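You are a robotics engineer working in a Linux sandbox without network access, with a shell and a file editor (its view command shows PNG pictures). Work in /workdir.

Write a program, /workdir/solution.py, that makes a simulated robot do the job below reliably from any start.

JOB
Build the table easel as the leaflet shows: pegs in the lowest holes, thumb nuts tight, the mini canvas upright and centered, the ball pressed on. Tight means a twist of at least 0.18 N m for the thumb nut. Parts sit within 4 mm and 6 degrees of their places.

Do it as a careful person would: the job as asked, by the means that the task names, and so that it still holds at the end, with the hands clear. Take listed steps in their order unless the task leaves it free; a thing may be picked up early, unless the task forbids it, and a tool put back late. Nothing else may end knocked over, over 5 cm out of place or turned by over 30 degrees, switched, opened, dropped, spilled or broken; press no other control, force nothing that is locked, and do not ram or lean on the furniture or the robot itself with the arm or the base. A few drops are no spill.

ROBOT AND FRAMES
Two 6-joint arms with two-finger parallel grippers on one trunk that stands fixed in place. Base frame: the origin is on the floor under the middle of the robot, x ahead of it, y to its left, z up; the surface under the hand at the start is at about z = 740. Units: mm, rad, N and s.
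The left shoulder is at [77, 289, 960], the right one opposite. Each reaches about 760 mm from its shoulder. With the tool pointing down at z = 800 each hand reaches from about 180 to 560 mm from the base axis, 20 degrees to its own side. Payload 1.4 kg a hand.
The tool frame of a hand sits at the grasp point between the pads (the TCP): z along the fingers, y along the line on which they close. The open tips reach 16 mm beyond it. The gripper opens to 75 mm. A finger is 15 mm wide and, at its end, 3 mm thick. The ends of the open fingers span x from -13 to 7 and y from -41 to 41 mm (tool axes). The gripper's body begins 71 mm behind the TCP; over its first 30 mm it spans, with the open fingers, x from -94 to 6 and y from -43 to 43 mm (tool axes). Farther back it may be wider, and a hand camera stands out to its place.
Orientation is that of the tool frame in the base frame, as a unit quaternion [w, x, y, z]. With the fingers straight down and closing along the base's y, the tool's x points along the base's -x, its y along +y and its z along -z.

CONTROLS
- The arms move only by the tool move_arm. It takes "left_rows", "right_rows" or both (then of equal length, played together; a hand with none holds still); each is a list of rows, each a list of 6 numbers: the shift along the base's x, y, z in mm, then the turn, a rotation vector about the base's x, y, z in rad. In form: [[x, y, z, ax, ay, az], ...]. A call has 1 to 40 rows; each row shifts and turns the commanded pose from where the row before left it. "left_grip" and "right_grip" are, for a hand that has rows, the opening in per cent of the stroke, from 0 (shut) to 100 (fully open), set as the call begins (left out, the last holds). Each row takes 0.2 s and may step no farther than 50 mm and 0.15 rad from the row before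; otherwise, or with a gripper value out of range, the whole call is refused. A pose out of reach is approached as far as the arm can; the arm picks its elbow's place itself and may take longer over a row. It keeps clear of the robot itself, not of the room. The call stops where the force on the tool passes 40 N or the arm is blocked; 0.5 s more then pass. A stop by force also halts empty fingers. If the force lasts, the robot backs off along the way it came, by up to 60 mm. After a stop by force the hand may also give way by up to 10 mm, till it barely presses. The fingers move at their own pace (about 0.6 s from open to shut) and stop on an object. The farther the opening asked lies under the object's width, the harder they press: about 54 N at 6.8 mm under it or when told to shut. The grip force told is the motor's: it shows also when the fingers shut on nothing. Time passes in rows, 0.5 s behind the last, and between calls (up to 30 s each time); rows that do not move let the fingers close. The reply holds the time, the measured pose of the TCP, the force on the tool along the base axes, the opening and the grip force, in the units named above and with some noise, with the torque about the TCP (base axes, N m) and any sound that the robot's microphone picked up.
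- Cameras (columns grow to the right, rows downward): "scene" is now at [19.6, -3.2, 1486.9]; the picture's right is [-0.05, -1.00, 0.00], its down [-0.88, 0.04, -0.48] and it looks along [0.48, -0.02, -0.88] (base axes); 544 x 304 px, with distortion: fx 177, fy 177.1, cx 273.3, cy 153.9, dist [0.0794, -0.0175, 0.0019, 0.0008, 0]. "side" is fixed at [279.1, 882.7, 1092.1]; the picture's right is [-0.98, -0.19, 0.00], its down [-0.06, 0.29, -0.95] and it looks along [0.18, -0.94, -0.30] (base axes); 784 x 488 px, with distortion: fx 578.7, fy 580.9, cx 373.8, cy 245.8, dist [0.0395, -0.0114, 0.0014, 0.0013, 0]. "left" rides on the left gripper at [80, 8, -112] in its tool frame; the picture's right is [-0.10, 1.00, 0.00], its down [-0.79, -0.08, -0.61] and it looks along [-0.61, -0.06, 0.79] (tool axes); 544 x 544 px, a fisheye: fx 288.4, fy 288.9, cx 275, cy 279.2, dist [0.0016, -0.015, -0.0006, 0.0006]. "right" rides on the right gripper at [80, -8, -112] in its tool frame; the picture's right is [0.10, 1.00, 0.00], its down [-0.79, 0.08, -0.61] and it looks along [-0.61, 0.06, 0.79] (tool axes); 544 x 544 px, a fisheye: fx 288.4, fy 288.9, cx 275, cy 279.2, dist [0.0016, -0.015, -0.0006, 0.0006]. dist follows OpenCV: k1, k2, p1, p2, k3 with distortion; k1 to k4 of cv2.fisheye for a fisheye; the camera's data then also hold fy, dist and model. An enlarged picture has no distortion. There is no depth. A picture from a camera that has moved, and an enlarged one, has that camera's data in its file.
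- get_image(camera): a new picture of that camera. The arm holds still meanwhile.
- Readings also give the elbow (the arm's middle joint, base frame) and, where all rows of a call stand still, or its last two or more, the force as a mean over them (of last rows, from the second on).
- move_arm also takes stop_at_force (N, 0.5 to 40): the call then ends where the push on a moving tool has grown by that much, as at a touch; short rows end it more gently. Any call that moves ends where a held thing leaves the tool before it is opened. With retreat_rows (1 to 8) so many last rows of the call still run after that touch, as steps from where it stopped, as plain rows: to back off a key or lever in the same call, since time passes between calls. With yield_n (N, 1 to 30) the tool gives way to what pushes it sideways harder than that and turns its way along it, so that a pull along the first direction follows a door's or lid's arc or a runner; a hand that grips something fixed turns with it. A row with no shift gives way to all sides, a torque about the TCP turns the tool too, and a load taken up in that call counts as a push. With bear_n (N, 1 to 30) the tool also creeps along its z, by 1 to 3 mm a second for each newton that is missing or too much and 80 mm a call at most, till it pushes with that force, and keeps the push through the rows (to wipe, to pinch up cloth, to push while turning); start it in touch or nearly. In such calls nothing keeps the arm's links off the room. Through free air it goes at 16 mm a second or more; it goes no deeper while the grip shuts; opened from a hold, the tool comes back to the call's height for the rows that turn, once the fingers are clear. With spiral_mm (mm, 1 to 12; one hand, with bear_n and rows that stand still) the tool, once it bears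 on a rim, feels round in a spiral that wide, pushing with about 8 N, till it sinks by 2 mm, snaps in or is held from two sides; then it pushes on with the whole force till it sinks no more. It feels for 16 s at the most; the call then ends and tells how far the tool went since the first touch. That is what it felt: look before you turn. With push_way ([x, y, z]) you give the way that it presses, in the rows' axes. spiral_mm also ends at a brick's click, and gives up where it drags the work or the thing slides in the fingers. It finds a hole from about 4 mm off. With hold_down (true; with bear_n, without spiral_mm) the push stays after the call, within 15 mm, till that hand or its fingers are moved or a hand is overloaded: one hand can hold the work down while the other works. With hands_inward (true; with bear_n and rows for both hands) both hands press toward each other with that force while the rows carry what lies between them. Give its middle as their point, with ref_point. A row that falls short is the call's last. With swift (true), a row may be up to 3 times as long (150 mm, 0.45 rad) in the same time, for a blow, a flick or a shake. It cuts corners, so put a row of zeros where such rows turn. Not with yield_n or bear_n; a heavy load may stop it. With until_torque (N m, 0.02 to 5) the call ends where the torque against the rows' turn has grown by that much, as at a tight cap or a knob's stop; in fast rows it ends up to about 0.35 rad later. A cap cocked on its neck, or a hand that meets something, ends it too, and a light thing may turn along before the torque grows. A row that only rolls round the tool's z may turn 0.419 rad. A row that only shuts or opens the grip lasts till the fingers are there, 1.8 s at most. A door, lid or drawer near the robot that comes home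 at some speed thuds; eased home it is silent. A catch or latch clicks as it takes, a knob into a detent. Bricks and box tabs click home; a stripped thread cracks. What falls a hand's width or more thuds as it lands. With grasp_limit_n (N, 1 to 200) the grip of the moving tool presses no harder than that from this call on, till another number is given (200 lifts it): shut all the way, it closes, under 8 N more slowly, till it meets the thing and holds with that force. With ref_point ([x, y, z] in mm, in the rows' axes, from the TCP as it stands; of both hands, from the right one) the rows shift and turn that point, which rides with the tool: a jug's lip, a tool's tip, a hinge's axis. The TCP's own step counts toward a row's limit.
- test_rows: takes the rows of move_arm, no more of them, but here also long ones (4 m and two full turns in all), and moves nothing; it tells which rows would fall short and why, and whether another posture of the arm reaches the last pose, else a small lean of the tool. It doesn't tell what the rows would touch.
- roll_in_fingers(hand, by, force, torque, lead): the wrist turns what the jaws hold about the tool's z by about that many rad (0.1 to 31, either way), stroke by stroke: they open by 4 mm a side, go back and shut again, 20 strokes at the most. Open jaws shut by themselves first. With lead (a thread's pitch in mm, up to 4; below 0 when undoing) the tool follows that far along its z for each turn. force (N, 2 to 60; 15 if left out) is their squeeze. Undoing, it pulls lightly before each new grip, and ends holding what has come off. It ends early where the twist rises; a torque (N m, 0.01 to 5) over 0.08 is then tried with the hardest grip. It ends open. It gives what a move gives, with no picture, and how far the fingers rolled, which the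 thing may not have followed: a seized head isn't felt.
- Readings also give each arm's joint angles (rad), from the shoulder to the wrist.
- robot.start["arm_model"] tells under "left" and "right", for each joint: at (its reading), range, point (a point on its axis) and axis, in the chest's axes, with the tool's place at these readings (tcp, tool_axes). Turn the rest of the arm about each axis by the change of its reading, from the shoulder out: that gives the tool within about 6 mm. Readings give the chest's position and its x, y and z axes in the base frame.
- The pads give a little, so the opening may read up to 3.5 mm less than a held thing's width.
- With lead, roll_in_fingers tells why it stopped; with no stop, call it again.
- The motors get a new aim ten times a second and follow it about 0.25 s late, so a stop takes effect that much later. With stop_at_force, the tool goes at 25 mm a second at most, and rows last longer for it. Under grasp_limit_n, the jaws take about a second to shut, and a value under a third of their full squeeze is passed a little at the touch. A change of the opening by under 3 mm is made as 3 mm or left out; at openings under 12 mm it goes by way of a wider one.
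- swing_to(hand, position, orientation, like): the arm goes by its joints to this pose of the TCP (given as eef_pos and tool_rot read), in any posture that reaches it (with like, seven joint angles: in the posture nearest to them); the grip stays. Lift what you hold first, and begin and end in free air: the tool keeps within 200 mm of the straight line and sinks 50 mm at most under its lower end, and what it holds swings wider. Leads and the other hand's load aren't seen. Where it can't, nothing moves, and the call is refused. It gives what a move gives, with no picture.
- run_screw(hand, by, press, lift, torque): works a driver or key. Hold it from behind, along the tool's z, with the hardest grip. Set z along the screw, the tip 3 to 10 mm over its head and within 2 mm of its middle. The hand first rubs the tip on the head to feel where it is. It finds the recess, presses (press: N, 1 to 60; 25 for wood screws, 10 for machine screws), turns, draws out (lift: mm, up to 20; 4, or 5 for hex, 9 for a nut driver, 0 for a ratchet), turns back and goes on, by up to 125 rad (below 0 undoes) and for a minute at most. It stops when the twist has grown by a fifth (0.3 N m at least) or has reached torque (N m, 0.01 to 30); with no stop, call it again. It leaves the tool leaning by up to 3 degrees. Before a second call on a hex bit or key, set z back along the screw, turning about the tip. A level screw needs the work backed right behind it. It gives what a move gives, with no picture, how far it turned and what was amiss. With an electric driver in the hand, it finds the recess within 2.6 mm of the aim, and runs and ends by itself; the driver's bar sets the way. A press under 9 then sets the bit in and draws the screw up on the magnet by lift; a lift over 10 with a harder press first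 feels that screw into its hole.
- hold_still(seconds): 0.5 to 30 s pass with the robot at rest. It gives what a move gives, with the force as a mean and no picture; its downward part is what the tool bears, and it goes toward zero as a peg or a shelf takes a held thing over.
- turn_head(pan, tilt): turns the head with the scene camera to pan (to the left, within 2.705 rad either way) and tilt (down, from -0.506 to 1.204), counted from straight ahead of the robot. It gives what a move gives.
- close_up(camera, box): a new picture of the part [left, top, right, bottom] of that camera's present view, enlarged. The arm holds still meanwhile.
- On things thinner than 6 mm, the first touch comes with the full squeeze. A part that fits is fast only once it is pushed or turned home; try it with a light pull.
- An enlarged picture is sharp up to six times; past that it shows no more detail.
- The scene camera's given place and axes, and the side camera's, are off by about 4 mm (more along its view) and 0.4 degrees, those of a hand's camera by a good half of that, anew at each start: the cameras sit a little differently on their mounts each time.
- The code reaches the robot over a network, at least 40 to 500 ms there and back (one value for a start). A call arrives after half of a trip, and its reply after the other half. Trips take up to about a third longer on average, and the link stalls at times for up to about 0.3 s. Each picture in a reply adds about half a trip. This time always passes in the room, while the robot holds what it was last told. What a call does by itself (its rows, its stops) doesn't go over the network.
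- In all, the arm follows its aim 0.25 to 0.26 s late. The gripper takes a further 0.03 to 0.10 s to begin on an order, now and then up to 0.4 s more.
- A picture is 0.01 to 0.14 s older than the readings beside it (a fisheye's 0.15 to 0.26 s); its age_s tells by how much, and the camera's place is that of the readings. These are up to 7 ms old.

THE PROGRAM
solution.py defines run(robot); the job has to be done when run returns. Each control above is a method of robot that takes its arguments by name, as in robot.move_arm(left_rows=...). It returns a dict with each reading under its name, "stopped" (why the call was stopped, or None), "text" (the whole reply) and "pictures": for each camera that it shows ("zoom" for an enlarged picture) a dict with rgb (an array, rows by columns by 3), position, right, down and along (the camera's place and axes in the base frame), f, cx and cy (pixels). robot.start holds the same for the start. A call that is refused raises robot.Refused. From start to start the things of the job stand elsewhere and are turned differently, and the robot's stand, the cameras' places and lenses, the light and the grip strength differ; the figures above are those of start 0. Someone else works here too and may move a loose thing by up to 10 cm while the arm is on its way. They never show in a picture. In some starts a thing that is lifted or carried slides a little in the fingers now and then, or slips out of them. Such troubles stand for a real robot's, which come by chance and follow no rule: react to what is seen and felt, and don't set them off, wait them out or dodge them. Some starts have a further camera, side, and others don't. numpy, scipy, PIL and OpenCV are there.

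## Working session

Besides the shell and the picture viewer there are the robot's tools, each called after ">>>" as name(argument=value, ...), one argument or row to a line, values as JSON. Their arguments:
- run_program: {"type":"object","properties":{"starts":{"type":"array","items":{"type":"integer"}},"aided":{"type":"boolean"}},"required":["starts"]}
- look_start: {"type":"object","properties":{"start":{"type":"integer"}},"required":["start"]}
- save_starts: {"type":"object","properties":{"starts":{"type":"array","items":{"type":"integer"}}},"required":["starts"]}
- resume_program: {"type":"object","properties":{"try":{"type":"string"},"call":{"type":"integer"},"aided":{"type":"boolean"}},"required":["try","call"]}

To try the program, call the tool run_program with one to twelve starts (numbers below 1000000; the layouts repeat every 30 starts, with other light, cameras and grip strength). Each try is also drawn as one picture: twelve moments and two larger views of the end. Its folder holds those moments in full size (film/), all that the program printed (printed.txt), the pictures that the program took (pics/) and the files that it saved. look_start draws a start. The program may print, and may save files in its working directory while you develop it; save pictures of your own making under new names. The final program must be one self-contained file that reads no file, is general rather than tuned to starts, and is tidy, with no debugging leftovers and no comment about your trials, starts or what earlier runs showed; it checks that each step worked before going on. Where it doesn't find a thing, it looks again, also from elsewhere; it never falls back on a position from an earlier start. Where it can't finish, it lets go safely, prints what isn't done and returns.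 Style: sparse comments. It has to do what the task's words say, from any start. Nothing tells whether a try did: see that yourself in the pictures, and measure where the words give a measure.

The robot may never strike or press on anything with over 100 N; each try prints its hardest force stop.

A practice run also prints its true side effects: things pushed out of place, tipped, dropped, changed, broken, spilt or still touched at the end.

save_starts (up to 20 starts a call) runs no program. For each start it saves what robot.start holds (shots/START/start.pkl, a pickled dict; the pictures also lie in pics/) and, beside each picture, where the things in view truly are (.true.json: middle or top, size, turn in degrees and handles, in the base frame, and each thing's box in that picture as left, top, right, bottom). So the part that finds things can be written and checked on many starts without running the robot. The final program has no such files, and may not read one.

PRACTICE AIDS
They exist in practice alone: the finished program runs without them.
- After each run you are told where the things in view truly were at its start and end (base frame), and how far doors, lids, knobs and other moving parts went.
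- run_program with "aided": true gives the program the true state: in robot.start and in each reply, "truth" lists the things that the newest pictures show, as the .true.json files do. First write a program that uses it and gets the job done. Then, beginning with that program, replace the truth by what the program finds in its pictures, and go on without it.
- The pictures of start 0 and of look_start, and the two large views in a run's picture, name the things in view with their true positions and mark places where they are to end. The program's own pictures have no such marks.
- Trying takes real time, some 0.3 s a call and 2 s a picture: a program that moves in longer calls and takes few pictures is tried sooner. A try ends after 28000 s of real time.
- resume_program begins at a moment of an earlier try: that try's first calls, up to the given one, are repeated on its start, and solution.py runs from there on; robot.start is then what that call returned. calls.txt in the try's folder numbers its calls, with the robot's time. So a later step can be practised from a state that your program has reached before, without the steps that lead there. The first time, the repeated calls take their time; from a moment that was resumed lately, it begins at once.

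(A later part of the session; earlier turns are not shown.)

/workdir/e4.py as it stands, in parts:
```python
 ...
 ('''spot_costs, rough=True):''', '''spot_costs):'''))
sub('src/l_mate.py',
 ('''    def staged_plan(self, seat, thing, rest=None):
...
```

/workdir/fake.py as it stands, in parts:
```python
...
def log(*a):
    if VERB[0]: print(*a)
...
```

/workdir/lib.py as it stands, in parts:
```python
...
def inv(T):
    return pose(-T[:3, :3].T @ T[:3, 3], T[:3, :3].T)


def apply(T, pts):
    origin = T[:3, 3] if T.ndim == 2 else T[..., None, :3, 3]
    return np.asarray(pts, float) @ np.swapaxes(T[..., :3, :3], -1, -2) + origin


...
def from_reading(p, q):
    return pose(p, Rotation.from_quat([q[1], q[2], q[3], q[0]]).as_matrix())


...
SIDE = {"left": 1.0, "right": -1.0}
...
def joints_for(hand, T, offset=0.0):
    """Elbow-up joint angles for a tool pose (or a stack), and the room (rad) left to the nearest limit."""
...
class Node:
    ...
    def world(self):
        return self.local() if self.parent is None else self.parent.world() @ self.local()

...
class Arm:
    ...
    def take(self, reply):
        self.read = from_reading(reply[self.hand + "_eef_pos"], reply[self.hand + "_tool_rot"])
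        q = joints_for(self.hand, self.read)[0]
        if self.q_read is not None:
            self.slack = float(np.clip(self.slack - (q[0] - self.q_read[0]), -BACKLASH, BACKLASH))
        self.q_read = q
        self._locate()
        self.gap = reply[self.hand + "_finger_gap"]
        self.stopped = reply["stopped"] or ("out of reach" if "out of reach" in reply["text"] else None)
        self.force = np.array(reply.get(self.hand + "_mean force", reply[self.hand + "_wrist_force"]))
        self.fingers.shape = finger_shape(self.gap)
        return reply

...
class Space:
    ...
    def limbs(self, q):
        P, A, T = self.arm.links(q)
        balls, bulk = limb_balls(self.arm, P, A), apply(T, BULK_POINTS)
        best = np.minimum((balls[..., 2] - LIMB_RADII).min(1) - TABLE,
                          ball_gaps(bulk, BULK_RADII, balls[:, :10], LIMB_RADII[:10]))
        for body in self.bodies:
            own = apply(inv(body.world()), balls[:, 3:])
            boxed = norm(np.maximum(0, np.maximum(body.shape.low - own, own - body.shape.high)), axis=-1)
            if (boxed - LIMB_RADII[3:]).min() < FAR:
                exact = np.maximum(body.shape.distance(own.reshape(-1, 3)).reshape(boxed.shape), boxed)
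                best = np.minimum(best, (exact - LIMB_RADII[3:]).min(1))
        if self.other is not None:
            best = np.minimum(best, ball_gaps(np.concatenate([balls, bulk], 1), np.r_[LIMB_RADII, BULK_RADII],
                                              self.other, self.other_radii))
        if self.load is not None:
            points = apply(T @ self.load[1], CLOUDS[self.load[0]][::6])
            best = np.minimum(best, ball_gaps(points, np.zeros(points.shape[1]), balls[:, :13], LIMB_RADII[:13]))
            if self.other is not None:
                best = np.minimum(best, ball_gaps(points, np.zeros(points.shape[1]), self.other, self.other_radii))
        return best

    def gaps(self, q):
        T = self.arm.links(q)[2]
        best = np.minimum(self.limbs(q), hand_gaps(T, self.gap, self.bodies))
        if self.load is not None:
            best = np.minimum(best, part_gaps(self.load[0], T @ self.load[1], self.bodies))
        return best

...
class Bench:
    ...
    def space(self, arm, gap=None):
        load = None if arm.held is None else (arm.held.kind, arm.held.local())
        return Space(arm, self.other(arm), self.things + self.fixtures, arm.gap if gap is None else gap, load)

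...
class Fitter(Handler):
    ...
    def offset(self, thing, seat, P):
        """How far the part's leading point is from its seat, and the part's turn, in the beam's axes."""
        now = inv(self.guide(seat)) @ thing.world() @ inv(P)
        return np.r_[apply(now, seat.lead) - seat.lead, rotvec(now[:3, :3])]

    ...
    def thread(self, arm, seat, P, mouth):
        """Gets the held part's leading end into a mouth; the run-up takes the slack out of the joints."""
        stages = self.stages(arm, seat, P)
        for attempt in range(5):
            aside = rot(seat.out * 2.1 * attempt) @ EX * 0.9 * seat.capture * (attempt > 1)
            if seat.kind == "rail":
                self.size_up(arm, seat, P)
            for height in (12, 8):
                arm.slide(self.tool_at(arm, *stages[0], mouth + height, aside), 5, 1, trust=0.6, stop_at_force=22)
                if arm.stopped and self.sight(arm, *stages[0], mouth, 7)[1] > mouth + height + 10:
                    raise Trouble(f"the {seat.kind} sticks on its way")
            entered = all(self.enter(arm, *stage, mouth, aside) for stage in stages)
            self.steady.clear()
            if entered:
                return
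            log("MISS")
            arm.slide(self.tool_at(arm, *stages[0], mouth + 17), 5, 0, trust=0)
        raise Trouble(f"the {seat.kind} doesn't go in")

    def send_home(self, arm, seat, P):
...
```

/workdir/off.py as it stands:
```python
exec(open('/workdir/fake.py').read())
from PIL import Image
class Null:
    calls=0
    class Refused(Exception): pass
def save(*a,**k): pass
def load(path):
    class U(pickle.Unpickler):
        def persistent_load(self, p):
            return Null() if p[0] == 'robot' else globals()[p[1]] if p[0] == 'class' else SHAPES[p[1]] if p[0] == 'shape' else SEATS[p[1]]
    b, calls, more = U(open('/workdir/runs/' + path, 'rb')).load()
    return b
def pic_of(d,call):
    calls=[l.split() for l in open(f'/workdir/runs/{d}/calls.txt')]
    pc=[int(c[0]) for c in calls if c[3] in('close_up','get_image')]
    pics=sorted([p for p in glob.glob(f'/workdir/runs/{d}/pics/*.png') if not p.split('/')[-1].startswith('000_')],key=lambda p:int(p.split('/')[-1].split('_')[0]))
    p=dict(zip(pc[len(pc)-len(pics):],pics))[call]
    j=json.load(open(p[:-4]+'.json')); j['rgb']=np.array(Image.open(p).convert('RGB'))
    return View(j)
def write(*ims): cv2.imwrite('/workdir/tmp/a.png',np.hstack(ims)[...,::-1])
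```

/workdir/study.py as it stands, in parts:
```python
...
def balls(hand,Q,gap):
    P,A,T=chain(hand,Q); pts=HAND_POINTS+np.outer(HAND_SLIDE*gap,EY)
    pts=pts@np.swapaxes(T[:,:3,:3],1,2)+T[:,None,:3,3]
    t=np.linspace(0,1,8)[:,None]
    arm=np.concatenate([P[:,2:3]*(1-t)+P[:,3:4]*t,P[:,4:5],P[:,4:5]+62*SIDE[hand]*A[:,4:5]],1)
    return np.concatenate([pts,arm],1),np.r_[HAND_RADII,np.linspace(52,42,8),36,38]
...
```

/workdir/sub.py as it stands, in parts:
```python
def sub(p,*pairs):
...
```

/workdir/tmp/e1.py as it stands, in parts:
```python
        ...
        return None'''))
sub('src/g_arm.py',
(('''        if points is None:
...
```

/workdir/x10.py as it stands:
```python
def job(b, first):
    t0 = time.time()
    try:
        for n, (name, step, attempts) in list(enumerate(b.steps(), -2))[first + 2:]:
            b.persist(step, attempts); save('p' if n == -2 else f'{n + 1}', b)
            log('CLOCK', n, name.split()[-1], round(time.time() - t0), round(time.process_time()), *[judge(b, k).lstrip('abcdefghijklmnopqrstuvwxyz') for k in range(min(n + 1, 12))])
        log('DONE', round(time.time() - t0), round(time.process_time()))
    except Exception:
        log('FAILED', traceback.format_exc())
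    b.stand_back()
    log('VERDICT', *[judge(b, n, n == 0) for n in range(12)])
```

View /workdir/runs/046_start1/film.png

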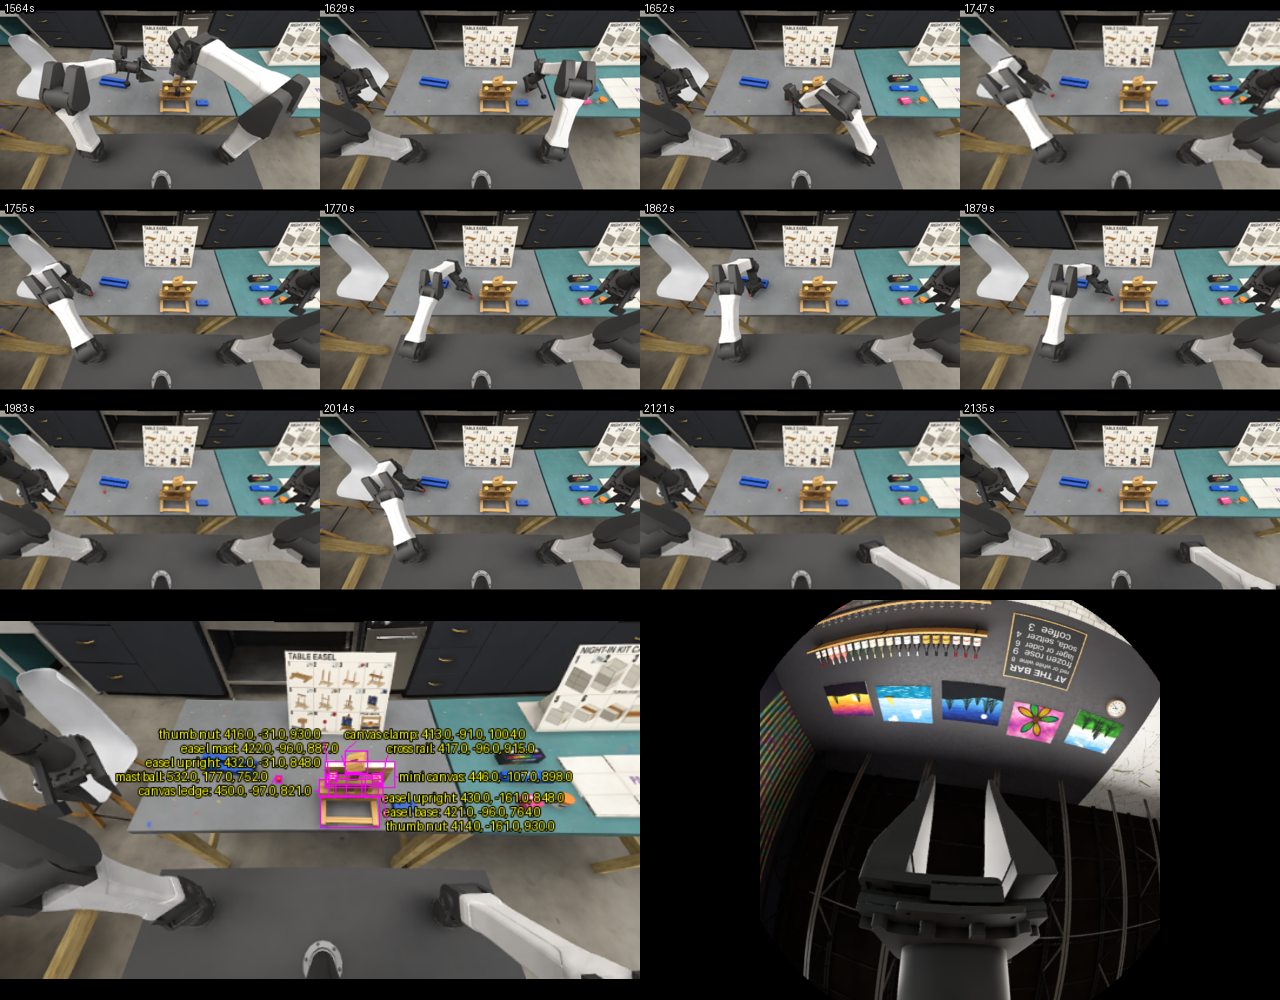

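```bash
cd /workdir && ls runs/046_start1 | head -30; cat > t_q.py <<'E'
import pickle, glob, json, sys
exec(open('/workdir/off.py').read())
np.set_printoptions(precision=2, suppress=True, linewidth=200)
for n in (889,890,891):
    b=load(f'046_start1/state_t{n}.pkl'); a=b.arms[1]
    print(n, a.q, a.q_read, a.offset, a.T[:3,3], a.T[:3,2], a.aim[:3,3], b.space(a).gaps(a.q[None]), b.space(a).limbs(a.q[None]))
v=pic_of('046_start1',887); T=v.T@inv(a.lens.T); print(joints_for('right',T), T)
E
cat src/[a-y]_*.py > lib.py; python t_q.py
```

```text
calls.txt
film
film.png
log.txt
pics
printed.txt
solution.py
state_t862.pkl
state_t889.pkl
state_t890.pkl
state_t891.pkl
889 [-3.06 -0.22  0.96  4.31  1.41  3.1 ] [-3.06 -0.24  0.95  4.35  1.4   3.09] [-0.    0.02  0.   -0.04  0.01  0.02] [ 196.37 -320.81 1481.27] [ 0.94 -0.09  0.34] [ 226.4 -318.4 1482. ] [26.34] [26.34]
890 [-3.06 -0.22  0.96  4.31  1.41  3.1 ] [-3.06 -0.24  0.95  4.35  1.4   3.09] [-0.    0.02  0.   -0.04  0.01  0.02] [ 196.37 -320.81 1481.27] [ 0.94 -0.09  0.34] [ 226.4 -318.4 1482. ] [26.34] [26.34]
891 [-3.06 -0.22  0.96  4.31  1.41  3.1 ] [-3.06 -0.24  0.95  4.35  1.4   3.09] [-0.    0.02  0.   -0.04  0.01  0.02] [ 196.37 -320.81 1481.27] [ 0.94 -0.09  0.34] [ 226.4 -318.4 1482. ] [26.34] [26.34]
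(array([ 0.82,  0.95,  1.35, -0.1 ,  1.33, -1.43]), np.float64(0.6329292637239459)) [[  0.78  -0.52   0.35 504.27]
 [ -0.57  -0.36   0.74 175.63]
 [ -0.26  -0.77  -0.58 840.53]
 [  0.     0.     0.     1.  ]]
```

```bash
cd /workdir && python - <<'E'
from sub import sub
sub('src/h_plan.py', ("""        for body in self.bodies:
            own = apply(inv(body.world()), balls[:, 3:])""", """        # Close to the arm's first axis, the wrist can't be steered by poses.
        best = np.minimum(best, ((P[:, 4] - P[:, 0]) * (P[:, 1] - P[:, 0])).sum(1) / 20 - 70)
        for body in self.bodies:
            own = apply(inv(body.world()), balls[:, 3:])"""))
sub('src/g_arm.py', ("""        q = joints_for(self.hand, self.read)[0]
""", """        q, told = joints_for(self.hand, self.read)[0], np.delete(reply[self.hand + "_joint angles"], 2)
        q = q if np.abs(q - told).max() < 0.2 else told
"""))
sub('src/l_mate.py', ("""            log("MISS")
""", """            log("MISS")
            if self.offset(arm.held, seat, P)[:3] @ seat.out > mouth + 8:
                break
"""))
E
cat src/[a-y]_*.py > lib.py; cat > t_q.py <<'E'
import pickle, glob, json, sys
exec(open('/workdir/off.py').read())
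np.set_printoptions(precision=3, suppress=True, linewidth=200)
for s in sorted(glob.glob('shots/*/start.pkl'))[:4]:
    st=pickle.load(open(s,'rb'))
    for h in SIDE: print(joints_for(h, from_reading(st[h+'_eef_pos'],st[h+'_tool_rot']))[0]-np.delete(st[h+'_joint angles'],2))
E
python t_q.py; sed -i 's/self.r\[h+._eef_pos.\]=self.T\[h\]\[:3,3\];/self.r[h+"_joint angles"]=np.insert(joints_for(h,self.T[h])[0],2,0); &/' fake.py; grep -c "joint angles" fake.py; ./build.sh x10.py xall.py
```

```text
[-0.001  0.    -0.001  0.001  0.001 -0.001]
[-0.001  0.    -0.    -0.    -0.002 -0.002]
[-0.    -0.    -0.001  0.001  0.002 -0.   ]
[-0.001 -0.    -0.    -0.    -0.001 -0.001]
[-0.001 -0.002  0.002  0.001 -0.    -0.   ]
[-0.     0.002 -0.001  0.002  0.     0.001]
[-0.     0.002 -0.001  0.     0.    -0.001]
[-0.     0.002 -0.002  0.003  0.001 -0.   ]
1
2876 solution.py
```

>>> run_program(
  starts=[8,17,5,15,3,12,30,32,34,36,39,40],
  aided=true,
)

```text
start 8: the program ran to its end; ended at 202 s after 71 calls; force stops 0; side effects: none; picture: runs/047_start8/film.png
truly, at the start (base frame, mm): easel base middle [336.0, 140.0, 764.0], turned -171.0 degrees; easel upright middle [283.0, 445.0, 748.0], turned -1.0 degrees; ledge peg middle [188.0, 57.0, 747.0], turned 15.0 degrees; easel upright middle [360.0, 410.0, 748.0], turned -24.0 degrees; ledge peg middle [397.0, -271.0, 747.0], turned -88.0 degrees; canvas ledge middle [347.0, -32.0, 750.0], turned 173.0 degrees; cross rail middle [285.0, -159.0, 748.0], turned -6.0 degrees; easel mast middle [236.0, 415.0, 746.0], turned -4.0 degrees; mini canvas middle [582.0, 366.0, 821.0], turned -84.0 degrees; canvas clamp middle [517.0, -300.0, 753.0], turned 179.0 degrees; thumb nut middle [581.0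, -156.0, 747.0], turned 120.0 degrees; thumb nut middle [315.0, -395.0, 747.0], turned 10.0 degrees; mast ball middle [516.0, 10.0, 751.0], turned 67.0 degrees; peg holder middle [260.0, -250.0, 755.0], turned -90.0 degrees; canvas holder middle [583.0, 366.0, 755.0], turned -84.0 degrees; leaflet middle [735.0, -76.0, 873.0], turned -94.0 degrees
truly, at the end (base frame, mm): easel base middle [387.0, 136.0, 764.0], turned -170.0 degrees; easel upright middle [283.0, 445.0, 748.0], turned -1.0 degrees; ledge peg middle [188.0, 57.0, 747.0], turned 15.0 degrees; easel upright middle [360.0, 410.0, 748.0], turned -24.0 degrees; ledge peg middle [397.0, -271.0, 747.0], turned -88.0 degrees; canvas ledge middle [347.0, -32.0, 750.0], turned 173.0 degrees; cross rail middle [285.0, -159.0, 748.0], turned -6.0 degrees; easel mast middle [236.0, 415.0, 746.0], turned -4.0 degrees; mini canvas middle [582.0, 366.0, 821.0], turned -84.0 degrees; canvas clamp middle [517.0, -300.0, 753.0], turned 179.0 degrees; thumb nut middle [581.0, -156.0, 747.0], turned 120.0 degrees; thumb nut middle [315.0, -395.0, 747.0], turned 10.0 degrees; mast ball middle [516.0, 10.0, 751.0], turned 67.0 degrees; wine charm box middle [280.0, -690.0, 753.0], turned -82.0 degrees; peg holder middle [260.0, -250.0, 755.0], turned -90.0 degrees; brush box middle [390.0, -730.0, 751.0], turned -92.0 degrees

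start 17: the program ran to its end; ended at 1697 s after 781 calls; force stops 0; side effects: none; picture: runs/047_start17/film.png
truly, at the start (base frame, mm): easel base middle [442.0, 79.0, 764.0], turned 174.0 degrees; easel upright middle [370.0, 305.0, 748.0], turned 3.0 degrees; ledge peg middle [334.0, -237.0, 747.0], turned 32.0 degrees; easel upright middle [489.0, 337.0, 748.0], turned -6.0 degrees; ledge peg middle [265.0, -238.0, 747.0], turned -79.0 degrees; canvas ledge middle [424.0, -141.0, 750.0], turned 3.0 degrees; cross rail middle [504.0, -233.0, 748.0], turned -5.0 degrees; easel mast middle [280.0, 235.0, 746.0], turned -7.0 degrees; mini canvas middle [597.0, 306.0, 821.0], turned -87.0 degrees; canvas clamp middle [526.0, -423.0, 753.0], turned -173.0 degrees; thumb nut middle [591.0, -104.0, 747.0], turned -102.0 degrees; thumb nut middle [417.0, -54.0, 747.0], turned 104.0 degrees; mast ball middle [289.0, -33.0, 751.0], turned -128.0 degrees; peg holder middle [310.0, -350.0, 755.0], turned -90.0 degrees
truly, at the end (base frame, mm): easel base middle [342.0, 1.0, 764.0], turned 180.0 degrees; easel upright middle [407.0, 12.0, 848.0], turned -2.0 degrees; ledge peg middle [408.0, 24.0, 803.0], turned 174.0 degrees; easel upright middle [278.0, 12.0, 848.0], turned -2.0 degrees; ledge peg middle [278.0, 24.0, 803.0], turned 175.0 degrees; canvas ledge middle [343.0, 31.0, 821.0], turned 180.0 degrees; cross rail middle [343.0, -1.0, 916.0], turned 0.0 degrees; easel mast middle [342.0, 4.0, 887.0], turned 0.0 degrees; mini canvas middle [344.0, 26.0, 898.0], turned -180.0 degrees; canvas clamp middle [343.0, 0.0, 976.0], turned 180.0 degrees; thumb nut middle [407.0, -3.0, 931.0], turned -137.0 degrees; thumb nut middle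 [278.0, -3.0, 931.0], turned 78.0 degrees; mast ball middle [342.0, -20.0, 1015.0], turned -158.0 degrees; peg holder middle [310.0, -350.0, 755.0], turned -90.0 degrees; wine charm box middle [330.0, -790.0, 753.0], turned -82.0 degrees

start 5: the program ran to its end; ended at 400 s after 164 calls; force stops 0; side effects: none; picture: runs/047_start5/film.png
truly, at the start (base frame, mm): easel base middle [536.0, 175.0, 764.0], turned 61.0 degrees; easel upright middle [392.0, 445.0, 748.0], turned -10.0 degrees; ledge peg middle [371.0, 83.0, 747.0], turned 152.0 degrees; easel upright middle [457.0, 476.0, 748.0], turned 1.0 degrees; ledge peg middle [315.0, 114.0, 747.0], turned 146.0 degrees; canvas ledge middle [472.0, -24.0, 750.0], turned 2.0 degrees; cross rail middle [481.0, -147.0, 748.0], turned 5.0 degrees; easel mast middle [337.0, 494.0, 746.0], turned 2.0 degrees; mini canvas middle [611.0, 493.0, 821.0], turned -63.0 degrees; canvas clamp middle [297.0, -127.0, 753.0], turned -4.0 degrees; thumb nut middle [618.0, -210.0, 747.0], turned 117.0 degrees; thumb nut middle [480.0, -233.0, 747.0], turned -147.0 degrees; mast ball middle [620.0, -64.0, 751.0], turned -145.0 degrees; peg holder middle [360.0, -200.0, 755.0], turned -90.0 degrees
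truly, at the end (base frame, mm): easel base middle [578.0, 204.0, 764.0], turned 62.0 degrees; easel upright middle [392.0, 445.0, 748.0], turned -10.0 degrees; ledge peg middle [371.0, 83.0, 747.0], turned 152.0 degrees; easel upright middle [457.0, 476.0, 748.0], turned 1.0 degrees; ledge peg middle [315.0, 114.0, 747.0], turned 146.0 degrees; canvas ledge middle [472.0, -24.0, 750.0], turned 2.0 degrees; cross rail middle [481.0, -147.0, 748.0], turned 5.0 degrees; easel mast middle [337.0, 494.0, 746.0], turned 2.0 degrees; mini canvas middle [611.0, 493.0, 821.0], turned -63.0 degrees; canvas clamp middle [297.0, -127.0, 753.0], turned -4.0 degrees; thumb nut middle [618.0, -210.0, 747.0], turned 117.0 degrees; thumb nut middle [480.0, -233.0, 747.0], turned -147.0 degrees; mast ball middle [620.0, -64.0, 751.0], turned -145.0 degrees; wine charm box middle [380.0, -640.0, 753.0], turned -82.0 degrees; varnish jar middle [380.0, -740.0, 760.0], turned -90.0 degrees; peg holder middle [360.0, -200.0, 755.0], turned -90.0 degrees

start 15: the program ran to its end; ended at 1832 s after 766 calls; force stops 0; side effects: none; picture: runs/047_start15/film.png
truly, at the start (base frame, mm): easel base middle [370.0, 235.0, 764.0], turned -169.0 degrees; easel upright middle [374.0, 481.0, 748.0], turned -4.0 degrees; ledge peg middle [528.0, 34.0, 747.0], turned 144.0 degrees; easel upright middle [454.0, 516.0, 748.0], turned 14.0 degrees; ledge peg middle [544.0, -110.0, 747.0], turned -32.0 degrees; canvas ledge middle [379.0, 32.0, 750.0], turned 11.0 degrees; cross rail middle [559.0, -227.0, 748.0], turned -113.0 degrees; easel mast middle [286.0, 540.0, 746.0], turned -13.0 degrees; mini canvas middle [577.0, 428.0, 821.0], turned -109.0 degrees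; canvas clamp middle [582.0, 138.0, 753.0], turned 82.0 degrees; thumb nut middle [359.0, -73.0, 747.0], turned -97.0 degrees; thumb nut middle [242.0, -177.0, 747.0], turned 7.0 degrees; mast ball middle [325.0, -234.0, 751.0], turned 103.0 degrees; peg holder middle [310.0, -150.0, 755.0], turned -90.0 degrees; canvas holder middle [578.0, 428.0, 755.0], turned -109.0 degrees
truly, at the end (base frame, mm): easel base middle [359.0, 49.0, 764.0], turned 164.0 degrees; easel upright middle [300.0, 78.0, 848.0], turned -18.0 degrees; ledge peg middle [428.0, 53.0, 803.0], turned 161.0 degrees; easel upright middle [424.0, 42.0, 848.0], turned -17.0 degrees; ledge peg middle [303.0, 90.0, 803.0], turned 140.0 degrees; canvas ledge middle [368.0, 78.0, 821.0], turned 164.0 degrees; cross rail middle [359.0, 47.0, 916.0], turned 164.0 degrees; easel mast middle [360.0, 52.0, 887.0], turned -16.0 degrees; mini canvas middle [366.0, 74.0, 898.0], turned 164.0 degrees; canvas clamp middle [359.0, 49.0, 976.0], turned 164.0 degrees; thumb nut middle [296.0, 64.0, 931.0], turned 52.0 degrees; thumb nut middle [420.0, 28.0, 931.0], turned -167.0 degrees; mast ball middle [353.0, 29.0, 1015.0], turned 118.0 degrees; wine charm box middle [330.0, -590.0, 753.0], turned -82.0 degrees; varnish jar middle [330.0, -690.0, 760.0], turned -90.0 degrees; brush box middle [440.0, -630.0, 751.0], turned -92.0 degrees

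start 3: the program ran to its end; ended at 1484 s after 707 calls; force stops 0; side effects: none; picture: runs/047_start3/film.png
truly, at the start (base frame, mm): easel base middle [486.0, 133.0, 764.0], turned -156.0 degrees; easel upright middle [363.0, 415.0, 748.0], turned 0.0 degrees; ledge peg middle [492.0, -24.0, 747.0], turned -146.0 degrees; easel upright middle [436.0, 426.0, 748.0], turned 24.0 degrees; ledge peg middle [395.0, -169.0, 747.0], turned 33.0 degrees; canvas ledge middle [410.0, -91.0, 750.0], turned 179.0 degrees; cross rail middle [527.0, -323.0, 748.0], turned 169.0 degrees; easel mast middle [302.0, 467.0, 746.0], turned 3.0 degrees; mini canvas middle [600.0, 466.0, 821.0], turned -121.0 degrees; canvas clamp middle [589.0, -83.0, 753.0], turned 146.0 degrees; thumb nut middle [445.0, -241.0, 747.0], turned -155.0 degrees; thumb nut middle [311.0, -10.0, 747.0], turned 108.0 degrees; mast ball middle [389.0, -232.0, 751.0], turned 161.0 degrees; peg holder middle [310.0, -200.0, 755.0], turned -90.0 degrees
truly, at the end (base frame, mm): easel base middle [337.0, 49.0, 764.0], turned 179.0 degrees; easel upright middle [272.0, 61.0, 848.0], turned -2.0 degrees; ledge peg middle [273.0, 73.0, 803.0], turned 175.0 degrees; easel upright middle [402.0, 59.0, 848.0], turned -2.0 degrees; ledge peg middle [403.0, 71.0, 803.0], turned 174.0 degrees; canvas ledge middle [337.0, 79.0, 821.0], turned 179.0 degrees; cross rail middle [338.0, 47.0, 916.0], turned 179.0 degrees; easel mast middle [337.0, 52.0, 887.0], turned -1.0 degrees; mini canvas middle [338.0, 75.0, 898.0], turned 179.0 degrees; canvas clamp middle [337.0, 49.0, 976.0], turned 179.0 degrees; thumb nut middle [402.0, 44.0, 931.0], turned 169.0 degrees; thumb nut middle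 [272.0, 46.0, 931.0], turned -116.0 degrees; mast ball middle [337.0, 28.0, 1015.0], turned -169.0 degrees; wine charm box middle [330.0, -640.0, 753.0], turned -82.0 degrees; varnish jar middle [330.0, -740.0, 760.0], turned -90.0 degrees; brush box middle [440.0, -680.0, 751.0], turned -92.0 degrees

start 12: the program ran to its end; ended at 1565 s after 730 calls; force stops 0; side effects: none; picture: runs/047_start12/film.png
truly, at the start (base frame, mm): easel base middle [377.0, 220.0, 764.0], turned 46.0 degrees; easel upright middle [402.0, 545.0, 748.0], turned 0.0 degrees; ledge peg middle [547.0, -42.0, 747.0], turned -144.0 degrees; easel upright middle [335.0, 497.0, 748.0], turned -10.0 degrees; ledge peg middle [556.0, 23.0, 747.0], turned 123.0 degrees; canvas ledge middle [332.0, 21.0, 750.0], turned -8.0 degrees; cross rail middle [363.0, -66.0, 748.0], turned 3.0 degrees; easel mast middle [244.0, 558.0, 746.0], turned 5.0 degrees; mini canvas middle [591.0, 535.0, 821.0], turned -82.0 degrees; canvas clamp middle [427.0, -247.0, 753.0], turned -10.0 degrees; thumb nut middle [404.0, -172.0, 747.0], turned 134.0 degrees; thumb nut middle [276.0, -236.0, 747.0], turned 165.0 degrees; mast ball middle [564.0, 209.0, 751.0], turned 98.0 degrees; wine charm box middle [280.0, -590.0, 753.0], turned -82.0 degrees; peg holder middle [260.0, -150.0, 755.0], turned -90.0 degrees; brush box middle [390.0, -630.0, 751.0], turned -92.0 degrees
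truly, at the end (base frame, mm): easel base middle [351.0, 25.0, 764.0], turned 165.0 degrees; easel upright middle [417.0, 19.0, 848.0], turned -17.0 degrees; ledge peg middle [420.0, 31.0, 803.0], turned 158.0 degrees; easel upright middle [292.0, 53.0, 848.0], turned -17.0 degrees; ledge peg middle [295.0, 65.0, 803.0], turned 160.0 degrees; canvas ledge middle [360.0, 54.0, 821.0], turned 165.0 degrees; cross rail middle [351.0, 23.0, 916.0], turned -15.0 degrees; easel mast middle [352.0, 28.0, 887.0], turned -15.0 degrees; mini canvas middle [358.0, 50.0, 898.0], turned 164.0 degrees; canvas clamp middle [352.0, 24.0, 976.0], turned 165.0 degrees; thumb nut middle [288.0, 39.0, 931.0], turned -83.0 degrees; thumb nut middle [413.0, 4.0, 931.0], turned 83.0 degrees; mast ball middle [346.0, 5.0, 1015.0], turned 40.0 degrees; wine charm box middle [280.0, -590.0, 753.0], turned -82.0 degrees; varnish jar middle [280.0, -690.0, 760.0], turned -90.0 degrees; brush box middle [390.0, -630.0, 751.0], turned -92.0 degrees

start 30: the program ran to its end; ended at 2085 s after 831 calls; force stops 0; side effects: none; picture: runs/047_start30/film.png
truly, at the start (base frame, mm): easel base middle [558.0, 5.0, 764.0], turned 171.0 degrees; easel upright middle [430.0, 271.0, 748.0], turned 2.0 degrees; ledge peg middle [523.0, -274.0, 747.0], turned -21.0 degrees; easel upright middle [465.0, 286.0, 748.0], turned 0.0 degrees; ledge peg middle [379.0, -59.0, 747.0], turned 47.0 degrees; canvas ledge middle [422.0, -468.0, 750.0], turned 13.0 degrees; cross rail middle [606.0, -391.0, 748.0], turned -120.0 degrees; easel mast middle [350.0, 283.0, 746.0], turned 9.0 degrees; mini canvas middle [553.0, 322.0, 821.0], turned -78.0 degrees; canvas clamp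 middle [585.0, -148.0, 753.0], turned -62.0 degrees; thumb nut middle [455.0, -226.0, 747.0], turned 110.0 degrees; thumb nut middle [311.0, -239.0, 747.0], turned -123.0 degrees; mast ball middle [330.0, 52.0, 751.0], turned 50.0 degrees; peg holder middle [360.0, -350.0, 755.0], turned -90.0 degrees; wine charm box middle [380.0, -790.0, 753.0], turned -82.0 degrees
truly, at the end (base frame, mm): easel base middle [375.0, 19.0, 764.0], turned 87.0 degrees; easel upright middle [390.0, 83.0, 848.0], turned 86.0 degrees; ledge peg middle [402.0, 82.0, 803.0], turned 94.0 degrees; easel upright middle [383.0, -47.0, 848.0], turned 86.0 degrees; ledge peg middle [395.0, -47.0, 803.0], turned 97.0 degrees; canvas ledge middle [405.0, 18.0, 821.0], turned 87.0 degrees; cross rail middle [373.0, 19.0, 916.0], turned -93.0 degrees; easel mast middle [378.0, 18.0, 887.0], turned 87.0 degrees; mini canvas middle [401.0, 17.0, 898.0], turned 87.0 degrees; canvas clamp middle [374.0, 19.0, 976.0], turned 87.0 degrees; thumb nut middle [375.0, 84.0, 931.0], turned 169.0 degrees; thumb nut middle [368.0, -46.0, 930.0], turned 3.0 degrees; mast ball middle [353.0, 20.0, 1014.0], turned -31.0 degrees; peg holder middle [360.0, -350.0, 755.0], turned -90.0 degrees; canvas holder middle [549.0, 321.0, 755.0], turned -78.0 degrees

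start 32: the program ran to its end; ended at 1786 s after 785 calls; force stops 0; side effects: none; picture: runs/047_start32/film.png
truly, at the start (base frame, mm): easel base middle [517.0, 110.0, 764.0], turned -87.0 degrees; easel upright middle [418.0, 458.0, 748.0], turned -3.0 degrees; ledge peg middle [388.0, -104.0, 747.0], turned 152.0 degrees; easel upright middle [565.0, 392.0, 748.0], turned -6.0 degrees; ledge peg middle [440.0, -213.0, 747.0], turned 76.0 degrees; canvas ledge middle [533.0, -52.0, 750.0], turned 3.0 degrees; cross rail middle [580.0, -152.0, 748.0], turned -13.0 degrees; easel mast middle [347.0, 341.0, 746.0], turned -3.0 degrees; mini canvas middle [721.0, 381.0, 821.0], turned -85.0 degrees; canvas clamp middle [296.0, -123.0, 753.0], turned -178.0 degrees; thumb nut middle [362.0, -43.0, 747.0], turned -45.0 degrees; thumb nut middle [468.0, -362.0, 747.0], turned -4.0 degrees; mast ball middle [523.0, -291.0, 751.0], turned -48.0 degrees; peg holder middle [360.0, -250.0, 755.0], turned -90.0 degrees
truly, at the end (base frame, mm): easel base middle [408.0, 24.0, 764.0], turned 164.0 degrees; easel upright middle [473.0, 17.0, 848.0], turned -17.0 degrees; ledge peg middle [352.0, 63.0, 803.0], turned 157.0 degrees; easel upright middle [348.0, 52.0, 848.0], turned -17.0 degrees; ledge peg middle [477.0, 29.0, 803.0], turned 159.0 degrees; canvas ledge middle [416.0, 53.0, 821.0], turned 164.0 degrees; cross rail middle [408.0, 22.0, 916.0], turned -16.0 degrees; easel mast middle [409.0, 27.0, 887.0], turned -16.0 degrees; mini canvas middle [414.0, 49.0, 898.0], turned 164.0 degrees; canvas clamp middle [408.0, 23.0, 976.0], turned 164.0 degrees; thumb nut middle [344.0, 38.0, 931.0], turned -99.0 degrees; thumb nut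 middle [469.0, 3.0, 931.0], turned -44.0 degrees; mast ball middle [403.0, 3.0, 1015.0], turned -30.0 degrees; peg holder middle [360.0, -250.0, 755.0], turned -90.0 degrees; wine charm box middle [380.0, -690.0, 753.0], turned -82.0 degrees

start 34: the program ran to its end; ended at 133 s after 54 calls; force stops 0; side effects: none; picture: runs/047_start34/film.png
truly, at the start (base frame, mm): easel base middle [564.0, 191.0, 764.0], turned -1.0 degrees; easel upright middle [504.0, 469.0, 748.0], turned -1.0 degrees; ledge peg middle [318.0, 257.0, 747.0], turned 81.0 degrees; easel upright middle [441.0, 514.0, 748.0], turned 10.0 degrees; ledge peg middle [305.0, -113.0, 747.0], turned -107.0 degrees; canvas ledge middle [332.0, 25.0, 750.0], turned -91.0 degrees; cross rail middle [476.0, 38.0, 748.0], turned -20.0 degrees; easel mast middle [368.0, 565.0, 746.0], turned 1.0 degrees; mini canvas middle [652.0, 497.0, 821.0], turned -114.0 degrees; canvas clamp middle [604.0, -155.0, 753.0], turned 76.0 degrees; thumb nut middle [432.0, -110.0, 747.0], turned 76.0 degrees; thumb nut middle [584.0, -246.0, 747.0], turned 10.0 degrees; mast ball middle [540.0, -67.0, 751.0], turned -75.0 degrees; peg holder middle [360.0, -150.0, 755.0], turned -90.0 degrees
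truly, at the end (base frame, mm): easel base middle [516.0, 207.0, 764.0], turned 0.0 degrees; easel upright middle [504.0, 469.0, 748.0], turned -1.0 degrees; ledge peg middle [318.0, 257.0, 747.0], turned 81.0 degrees; easel upright middle [441.0, 514.0, 748.0], turned 10.0 degrees; ledge peg middle [305.0, -113.0, 747.0], turned -107.0 degrees; canvas ledge middle [332.0, 25.0, 750.0], turned -91.0 degrees; cross rail middle [476.0, 38.0, 748.0], turned -20.0 degrees; easel mast middle [368.0, 565.0, 746.0], turned 1.0 degrees; mini canvas middle [652.0, 497.0, 821.0], turned -114.0 degrees; canvas clamp middle [604.0, -155.0, 753.0], turned 76.0 degrees; thumb nut middle [432.0, -110.0, 747.0], turned 76.0 degrees; thumb nut middle [584.0, -246.0, 747.0], turned 10.0 degrees; mast ball middle [540.0, -67.0, 751.0], turned -75.0 degrees; wine charm box middle [380.0, -590.0, 753.0], turned -82.0 degrees; varnish jar middle [380.0, -690.0, 760.0], turned -90.0 degrees; brush box middle [490.0, -630.0, 751.0], turned -92.0 degrees

start 36: the program ran to its end; ended at 1894 s after 807 calls; force stops 0; side effects: none; picture: runs/047_start36/film.png
truly, at the start (base frame, mm): easel base middle [547.0, 183.0, 764.0], turned 2.0 degrees; easel upright middle [468.0, 400.0, 748.0], turned 5.0 degrees; ledge peg middle [367.0, 25.0, 747.0], turned 24.0 degrees; easel upright middle [515.0, 436.0, 748.0], turned 0.0 degrees; ledge peg middle [493.0, -357.0, 747.0], turned -157.0 degrees; canvas ledge middle [523.0, 4.0, 750.0], turned -1.0 degrees; cross rail middle [538.0, -119.0, 748.0], turned -6.0 degrees; easel mast middle [397.0, 387.0, 746.0], turned -3.0 degrees; mini canvas middle [614.0, 456.0, 821.0], turned -71.0 degrees; canvas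 clamp middle [665.0, -204.0, 753.0], turned -130.0 degrees; thumb nut middle [589.0, -60.0, 747.0], turned 115.0 degrees; thumb nut middle [684.0, -13.0, 747.0], turned -173.0 degrees; mast ball middle [359.0, -62.0, 751.0], turned 40.0 degrees; wine charm box middle [430.0, -640.0, 753.0], turned -82.0 degrees; peg holder middle [410.0, -200.0, 755.0], turned -90.0 degrees; varnish jar middle [430.0, -740.0, 760.0], turned -90.0 degrees
truly, at the end (base frame, mm): easel base middle [463.0, 140.0, 764.0], turned 29.0 degrees; easel upright middle [412.0, 99.0, 848.0], turned 28.0 degrees; ledge peg middle [418.0, 89.0, 803.0], turned 39.0 degrees; easel upright middle [525.0, 162.0, 848.0], turned 28.0 degrees; ledge peg middle [531.0, 152.0, 803.0], turned 35.0 degrees; canvas ledge middle [478.0, 114.0, 821.0], turned 29.0 degrees; cross rail middle [462.0, 142.0, 916.0], turned 29.0 degrees; easel mast middle [465.0, 138.0, 887.0], turned 29.0 degrees; mini canvas middle [475.0, 117.0, 898.0], turned 29.0 degrees; canvas clamp middle [463.0, 142.0, 976.0], turned 29.0 degrees; thumb nut middle [404.0, 112.0, 930.0], turned 122.0 degrees; thumb nut middle [518.0, 176.0, 930.0], turned 100.0 degrees; mast ball middle [453.0, 160.0, 1014.0], turned 65.0 degrees; wine charm box middle [430.0, -640.0, 753.0], turned -82.0 degrees; varnish jar middle [430.0, -740.0, 760.0], turned -90.0 degrees; peg holder middle [410.0, -200.0, 755.0], turned -90.0 degrees

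start 39: the program ran to its end; ended at 1650 s after 774 calls; force stops 0; side effects: none; picture: runs/047_start39/film.png
truly, at the start (base frame, mm): easel base middle [402.0, 237.0, 764.0], turned -124.0 degrees; easel upright middle [498.0, 482.0, 748.0], turned -1.0 degrees; ledge peg middle [312.0, -65.0, 747.0], turned 113.0 degrees; easel upright middle [407.0, 483.0, 748.0], turned 9.0 degrees; ledge peg middle [618.0, -172.0, 747.0], turned -94.0 degrees; canvas ledge middle [430.0, 24.0, 750.0], turned -167.0 degrees; cross rail middle [435.0, -72.0, 748.0], turned 178.0 degrees; easel mast middle [329.0, 561.0, 746.0], turned 1.0 degrees; mini canvas middle [678.0, 510.0, 821.0], turned -118.0 degrees; canvas clamp middle [363.0, -250.0, 753.0], turned -109.0 degrees; thumb nut middle [630.0, 191.0, 747.0], turned -11.0 degrees; thumb nut middle [650.0, -69.0, 747.0], turned -12.0 degrees; mast ball middle [645.0, 244.0, 751.0], turned 34.0 degrees; wine charm box middle [380.0, -590.0, 753.0], turned -82.0 degrees; peg holder middle [360.0, -150.0, 755.0], turned -90.0 degrees; varnish jar middle [380.0, -690.0, 760.0], turned -90.0 degrees
truly, at the end (base frame, mm): easel base middle [376.0, 44.0, 764.0], turned 179.0 degrees; easel upright middle [312.0, 57.0, 848.0], turned -3.0 degrees; ledge peg middle [442.0, 66.0, 803.0], turned 1.0 degrees; easel upright middle [442.0, 54.0, 848.0], turned -3.0 degrees; ledge peg middle [312.0, 70.0, 803.0], turned 171.0 degrees; canvas ledge middle [378.0, 75.0, 821.0], turned 179.0 degrees; cross rail middle [377.0, 43.0, 916.0], turned 179.0 degrees; easel mast middle [377.0, 47.0, 887.0], turned -1.0 degrees; mini canvas middle [379.0, 71.0, 898.0], turned 178.0 degrees; canvas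 clamp middle [377.0, 43.0, 976.0], turned 179.0 degrees; thumb nut middle [311.0, 43.0, 931.0], turned -105.0 degrees; thumb nut middle [441.0, 39.0, 931.0], turned -84.0 degrees; mast ball middle [377.0, 23.0, 1015.0], turned 4.0 degrees; wine charm box middle [380.0, -590.0, 753.0], turned -82.0 degrees; varnish jar middle [380.0, -690.0, 760.0], turned -90.0 degrees; brush box middle [490.0, -630.0, 751.0], turned -92.0 degrees

start 40: the program ran to its end; ended at 189 s after 73 calls; force stops 0; side effects: none; picture: runs/047_start40/film.png
truly, at the start (base frame, mm): easel base middle [433.0, 93.0, 764.0], turned 96.0 degrees; easel upright middle [342.0, 312.0, 748.0], turned -6.0 degrees; ledge peg middle [339.0, -432.0, 747.0], turned 65.0 degrees; easel upright middle [430.0, 380.0, 748.0], turned -10.0 degrees; ledge peg middle [605.0, -144.0, 747.0], turned 116.0 degrees; canvas ledge middle [435.0, -95.0, 750.0], turned -175.0 degrees; cross rail middle [415.0, -196.0, 748.0], turned 20.0 degrees; easel mast middle [270.0, 386.0, 746.0], turned 4.0 degrees; mini canvas middle [537.0, 400.0, 821.0], turned -73.0 degrees; canvas clamp middle [590.0, -251.0, 753.0], turned -103.0 degrees; thumb nut middle [257.0, 41.0, 747.0], turned 44.0 degrees; thumb nut middle [437.0, -277.0, 747.0], turned 96.0 degrees; mast ball middle [276.0, -135.0, 751.0], turned -45.0 degrees; peg holder middle [310.0, -300.0, 755.0], turned -90.0 degrees; canvas holder middle [538.0, 400.0, 755.0], turned -73.0 degrees
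truly, at the end (base frame, mm): easel base middle [522.0, 130.0, 764.0], turned 96.0 degrees; easel upright middle [342.0, 312.0, 748.0], turned -6.0 degrees; ledge peg middle [339.0, -432.0, 747.0], turned 65.0 degrees; easel upright middle [430.0, 380.0, 748.0], turned -10.0 degrees; ledge peg middle [605.0, -144.0, 747.0], turned 116.0 degrees; canvas ledge middle [435.0, -95.0, 750.0], turned -175.0 degrees; cross rail middle [415.0, -196.0, 748.0], turned 20.0 degrees; easel mast middle [270.0, 386.0, 746.0], turned 4.0 degrees; mini canvas middle [537.0, 400.0, 821.0], turned -73.0 degrees; canvas clamp middle [590.0, -251.0, 753.0], turned -103.0 degrees; thumb nut middle [257.0, 41.0, 747.0], turned 44.0 degrees; thumb nut middle [437.0, -277.0, 747.0], turned 96.0 degrees; mast ball middle [276.0, -135.0, 751.0], turned -45.0 degrees; peg holder middle [310.0, -300.0, 755.0], turned -90.0 degrees; wine charm box middle [330.0, -740.0, 753.0], turned -82.0 degrees; canvas holder middle [538.0, 400.0, 755.0], turned -73.0 degrees
```

```bash
cd /workdir && for s in 8 34 40 5; do echo == $s; grep -v "^   try\|^calibrate" runs/047_start$s/log.txt | tail -22 | cut -c1-170; done | head -120; cat summ.sh
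```

```text
== 8
found nut [ 577.37 -158.26  747.  ]
found nut [ 309.83 -397.05  747.  ]
found ball [514.35   8.59 751.5 ]
found peg [ 393.32 -272.83  747.04]
found peg None
found block [ 255.5  -251.35  755.  ]
TROUBLE the right hand's camera can't make out the parts 
SAVED t67 call 67
FAILED Traceback (most recent call last):
  File "solution.py", line 2868, in job
    b.persist(step, attempts); save('p' if n == -2 else f'{n + 1}', b)
    ~~~~~~~~~^^^^^^^^^^^^^^^^
  File "solution.py", line 2742, in persist
    return step()
  File "solution.py", line 2578, in prepare
    self.calibrate(arm)
    ~~~~~~~~~~~~~~^^^^^
  File "solution.py", line 1396, in calibrate
    raise Trouble(f"the {arm.hand} hand's camera can't make out the parts")
<run_path>.Trouble: the right hand's camera can't make out the parts

VERDICT upright[44,-242,-144] upright[-86,-242,-144] peg[275,74,-44] peg[145,74,-44] ledge[69,198,-38] rail[152,297,-118] nut[-75,345,-125] nut[-205,345,-125] mast[100,-2
== 34
found nut [ 428.28 -103.98  747.  ]
found nut [ 579.45 -237.12  747.  ]
found ball [535.84 -61.09 751.5 ]
found peg [ 302.69 -107.02  747.04]
found peg [313.47 260.63 747.04]
found block [ 356.98 -143.47  755.  ]
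TROUBLE the left hand's camera can't make out the parts 
SAVED t49 call 49
FAILED Traceback (most recent call last):
  File "solution.py", line 2868, in job
    b.persist(step, attempts); save('p' if n == -2 else f'{n + 1}', b)
    ~~~~~~~~~^^^^^^^^^^^^^^^^
  File "solution.py", line 2742, in persist
    return step()
  File "solution.py", line 2578, in prepare
    self.calibrate(arm)
    ~~~~~~~~~~~~~~^^^^^
  File "solution.py", line 1396, in calibrate
    raise Trouble(f"the {arm.hand} hand's camera can't make out the parts")
<run_path>.Trouble: the left hand's camera can't make out the parts

VERDICT upright[53,287,-51] upright[-77,287,-51] peg[-133,80,-43] peg[-263,80,-43] ledge[-184,-137,-97] rail[-40,-138,-194] nut[-19,-283,-236] nut[-149,-283,-236] mast[-1
== 40
found nut [ 445.32 -281.73  747.  ]
found nut [264.72  35.6  747.  ]
found ball [ 283.89 -140.16  751.5 ]
found peg [ 346.21 -435.93  747.04]
found peg [ 613.15 -149.01  747.04]
found block [ 317.89 -304.41  755.  ]
TROUBLE the right hand's camera can't make out the parts 
SAVED t68 call 68
FAILED Traceback (most recent call last):
  File "solution.py", line 2868, in job
    b.persist(step, attempts); save('p' if n == -2 else f'{n + 1}', b)
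    ~~~~~~~~~^^^^^^^^^^^^^^^^
  File "solution.py", line 2742, in persist
    return step()
  File "solution.py", line 2578, in prepare
    self.calibrate(arm)
    ~~~~~~~~~~~~~~^^^^^
  File "solution.py", line 1396, in calibrate
    raise Trouble(f"the {arm.hand} hand's camera can't make out the parts")
<run_path>.Trouble: the right hand's camera can't make out the parts

VERDICT upright[265,186,-69] upright[193,93,-85] peg[-216,-22,-61] peg[-346,-22,-61] ledge[-215,150,-46] rail[-313,167,-141] nut[4,298,-134] nut[-126,298,-134] mast[281,2
== 5
  File "solution.py", line 2742, in persist
    return step()
  File "solution.py", line 2540, in make_site
    self.clear(self.reserved[0])
    ~~~~~~~~~~^^^^^^^^^^^^^^^^^^
  File "solution.py", line 2475, in clear
    self.clear_away(thing)
    ~~~~~~~~~~~~~~~^^^^^^^
  File "solution.py", line 2528, in clear_away
    self.carry(thing, self.transfer_plan(thing, spots[best], cost[best]))
    ~~~~~~~~~~^^^^^^^^^^^^^^^^^^^^^^^^^^^^^^^^^^^^^^^^^^^^^^^^^^^^^^^^^^^
  File "solution.py", line 2520, in carry
    self.pick(thing, plan)
    ~~~~~~~~~^^^^^^^^^^^^^
  File "solution.py", line 1816, in pick
    self.look_at(arm, thing, 14, thing.kind in ("mast", "upright", "ledge", "clamp", "peg"))
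    ~~~~~~~~~~~~^^^^^^^^^^^^^^^^^^^^^^^^^^^^^^^^^^^^^^^^^^^^^^^^^^^^^^^^^^^^^^^^^^^^^^^^^^^^
  File "solution.py", line 1772, in look_at
    raise Trouble(f"the {thing.kind} isn't where it was")
<run_path>.Trouble: the ledge isn't where it was

VERDICT upright[190,302,-48] upright[118,260,-56] peg[-139,155,-30] peg[-269,155,-30] ledge[-251,29,-68] rail[-355,-49,-179] nut[-282,-197,-221] nut[-412,-197,-221] mast[
#!/bin/bash
# summ.sh NNN : one short block per start
cd /workdir; for d in runs/$1_*; do echo "== $d miss $(grep -c ^MISS $d/log.txt) stir $(grep -c ^STIR $d/log.txt) jam $(grep -c ^JAM $d/log.txt) staged $(grep -c ^put $d/log.txt) calls $(wc -l < $d/calls.txt) last $(grep ^CLOCK $d/log.txt | tail -1 | cut -d" " -f2-5)"; grep -n -e ^TROUBLE -e ^RESEAT -e ^DONE -e Error -e 'left the tool' -e 'thud' $d/log.txt | cut -c1-110 | head -${2:-8}; grep ^VERDICT $d/log.txt; done
```

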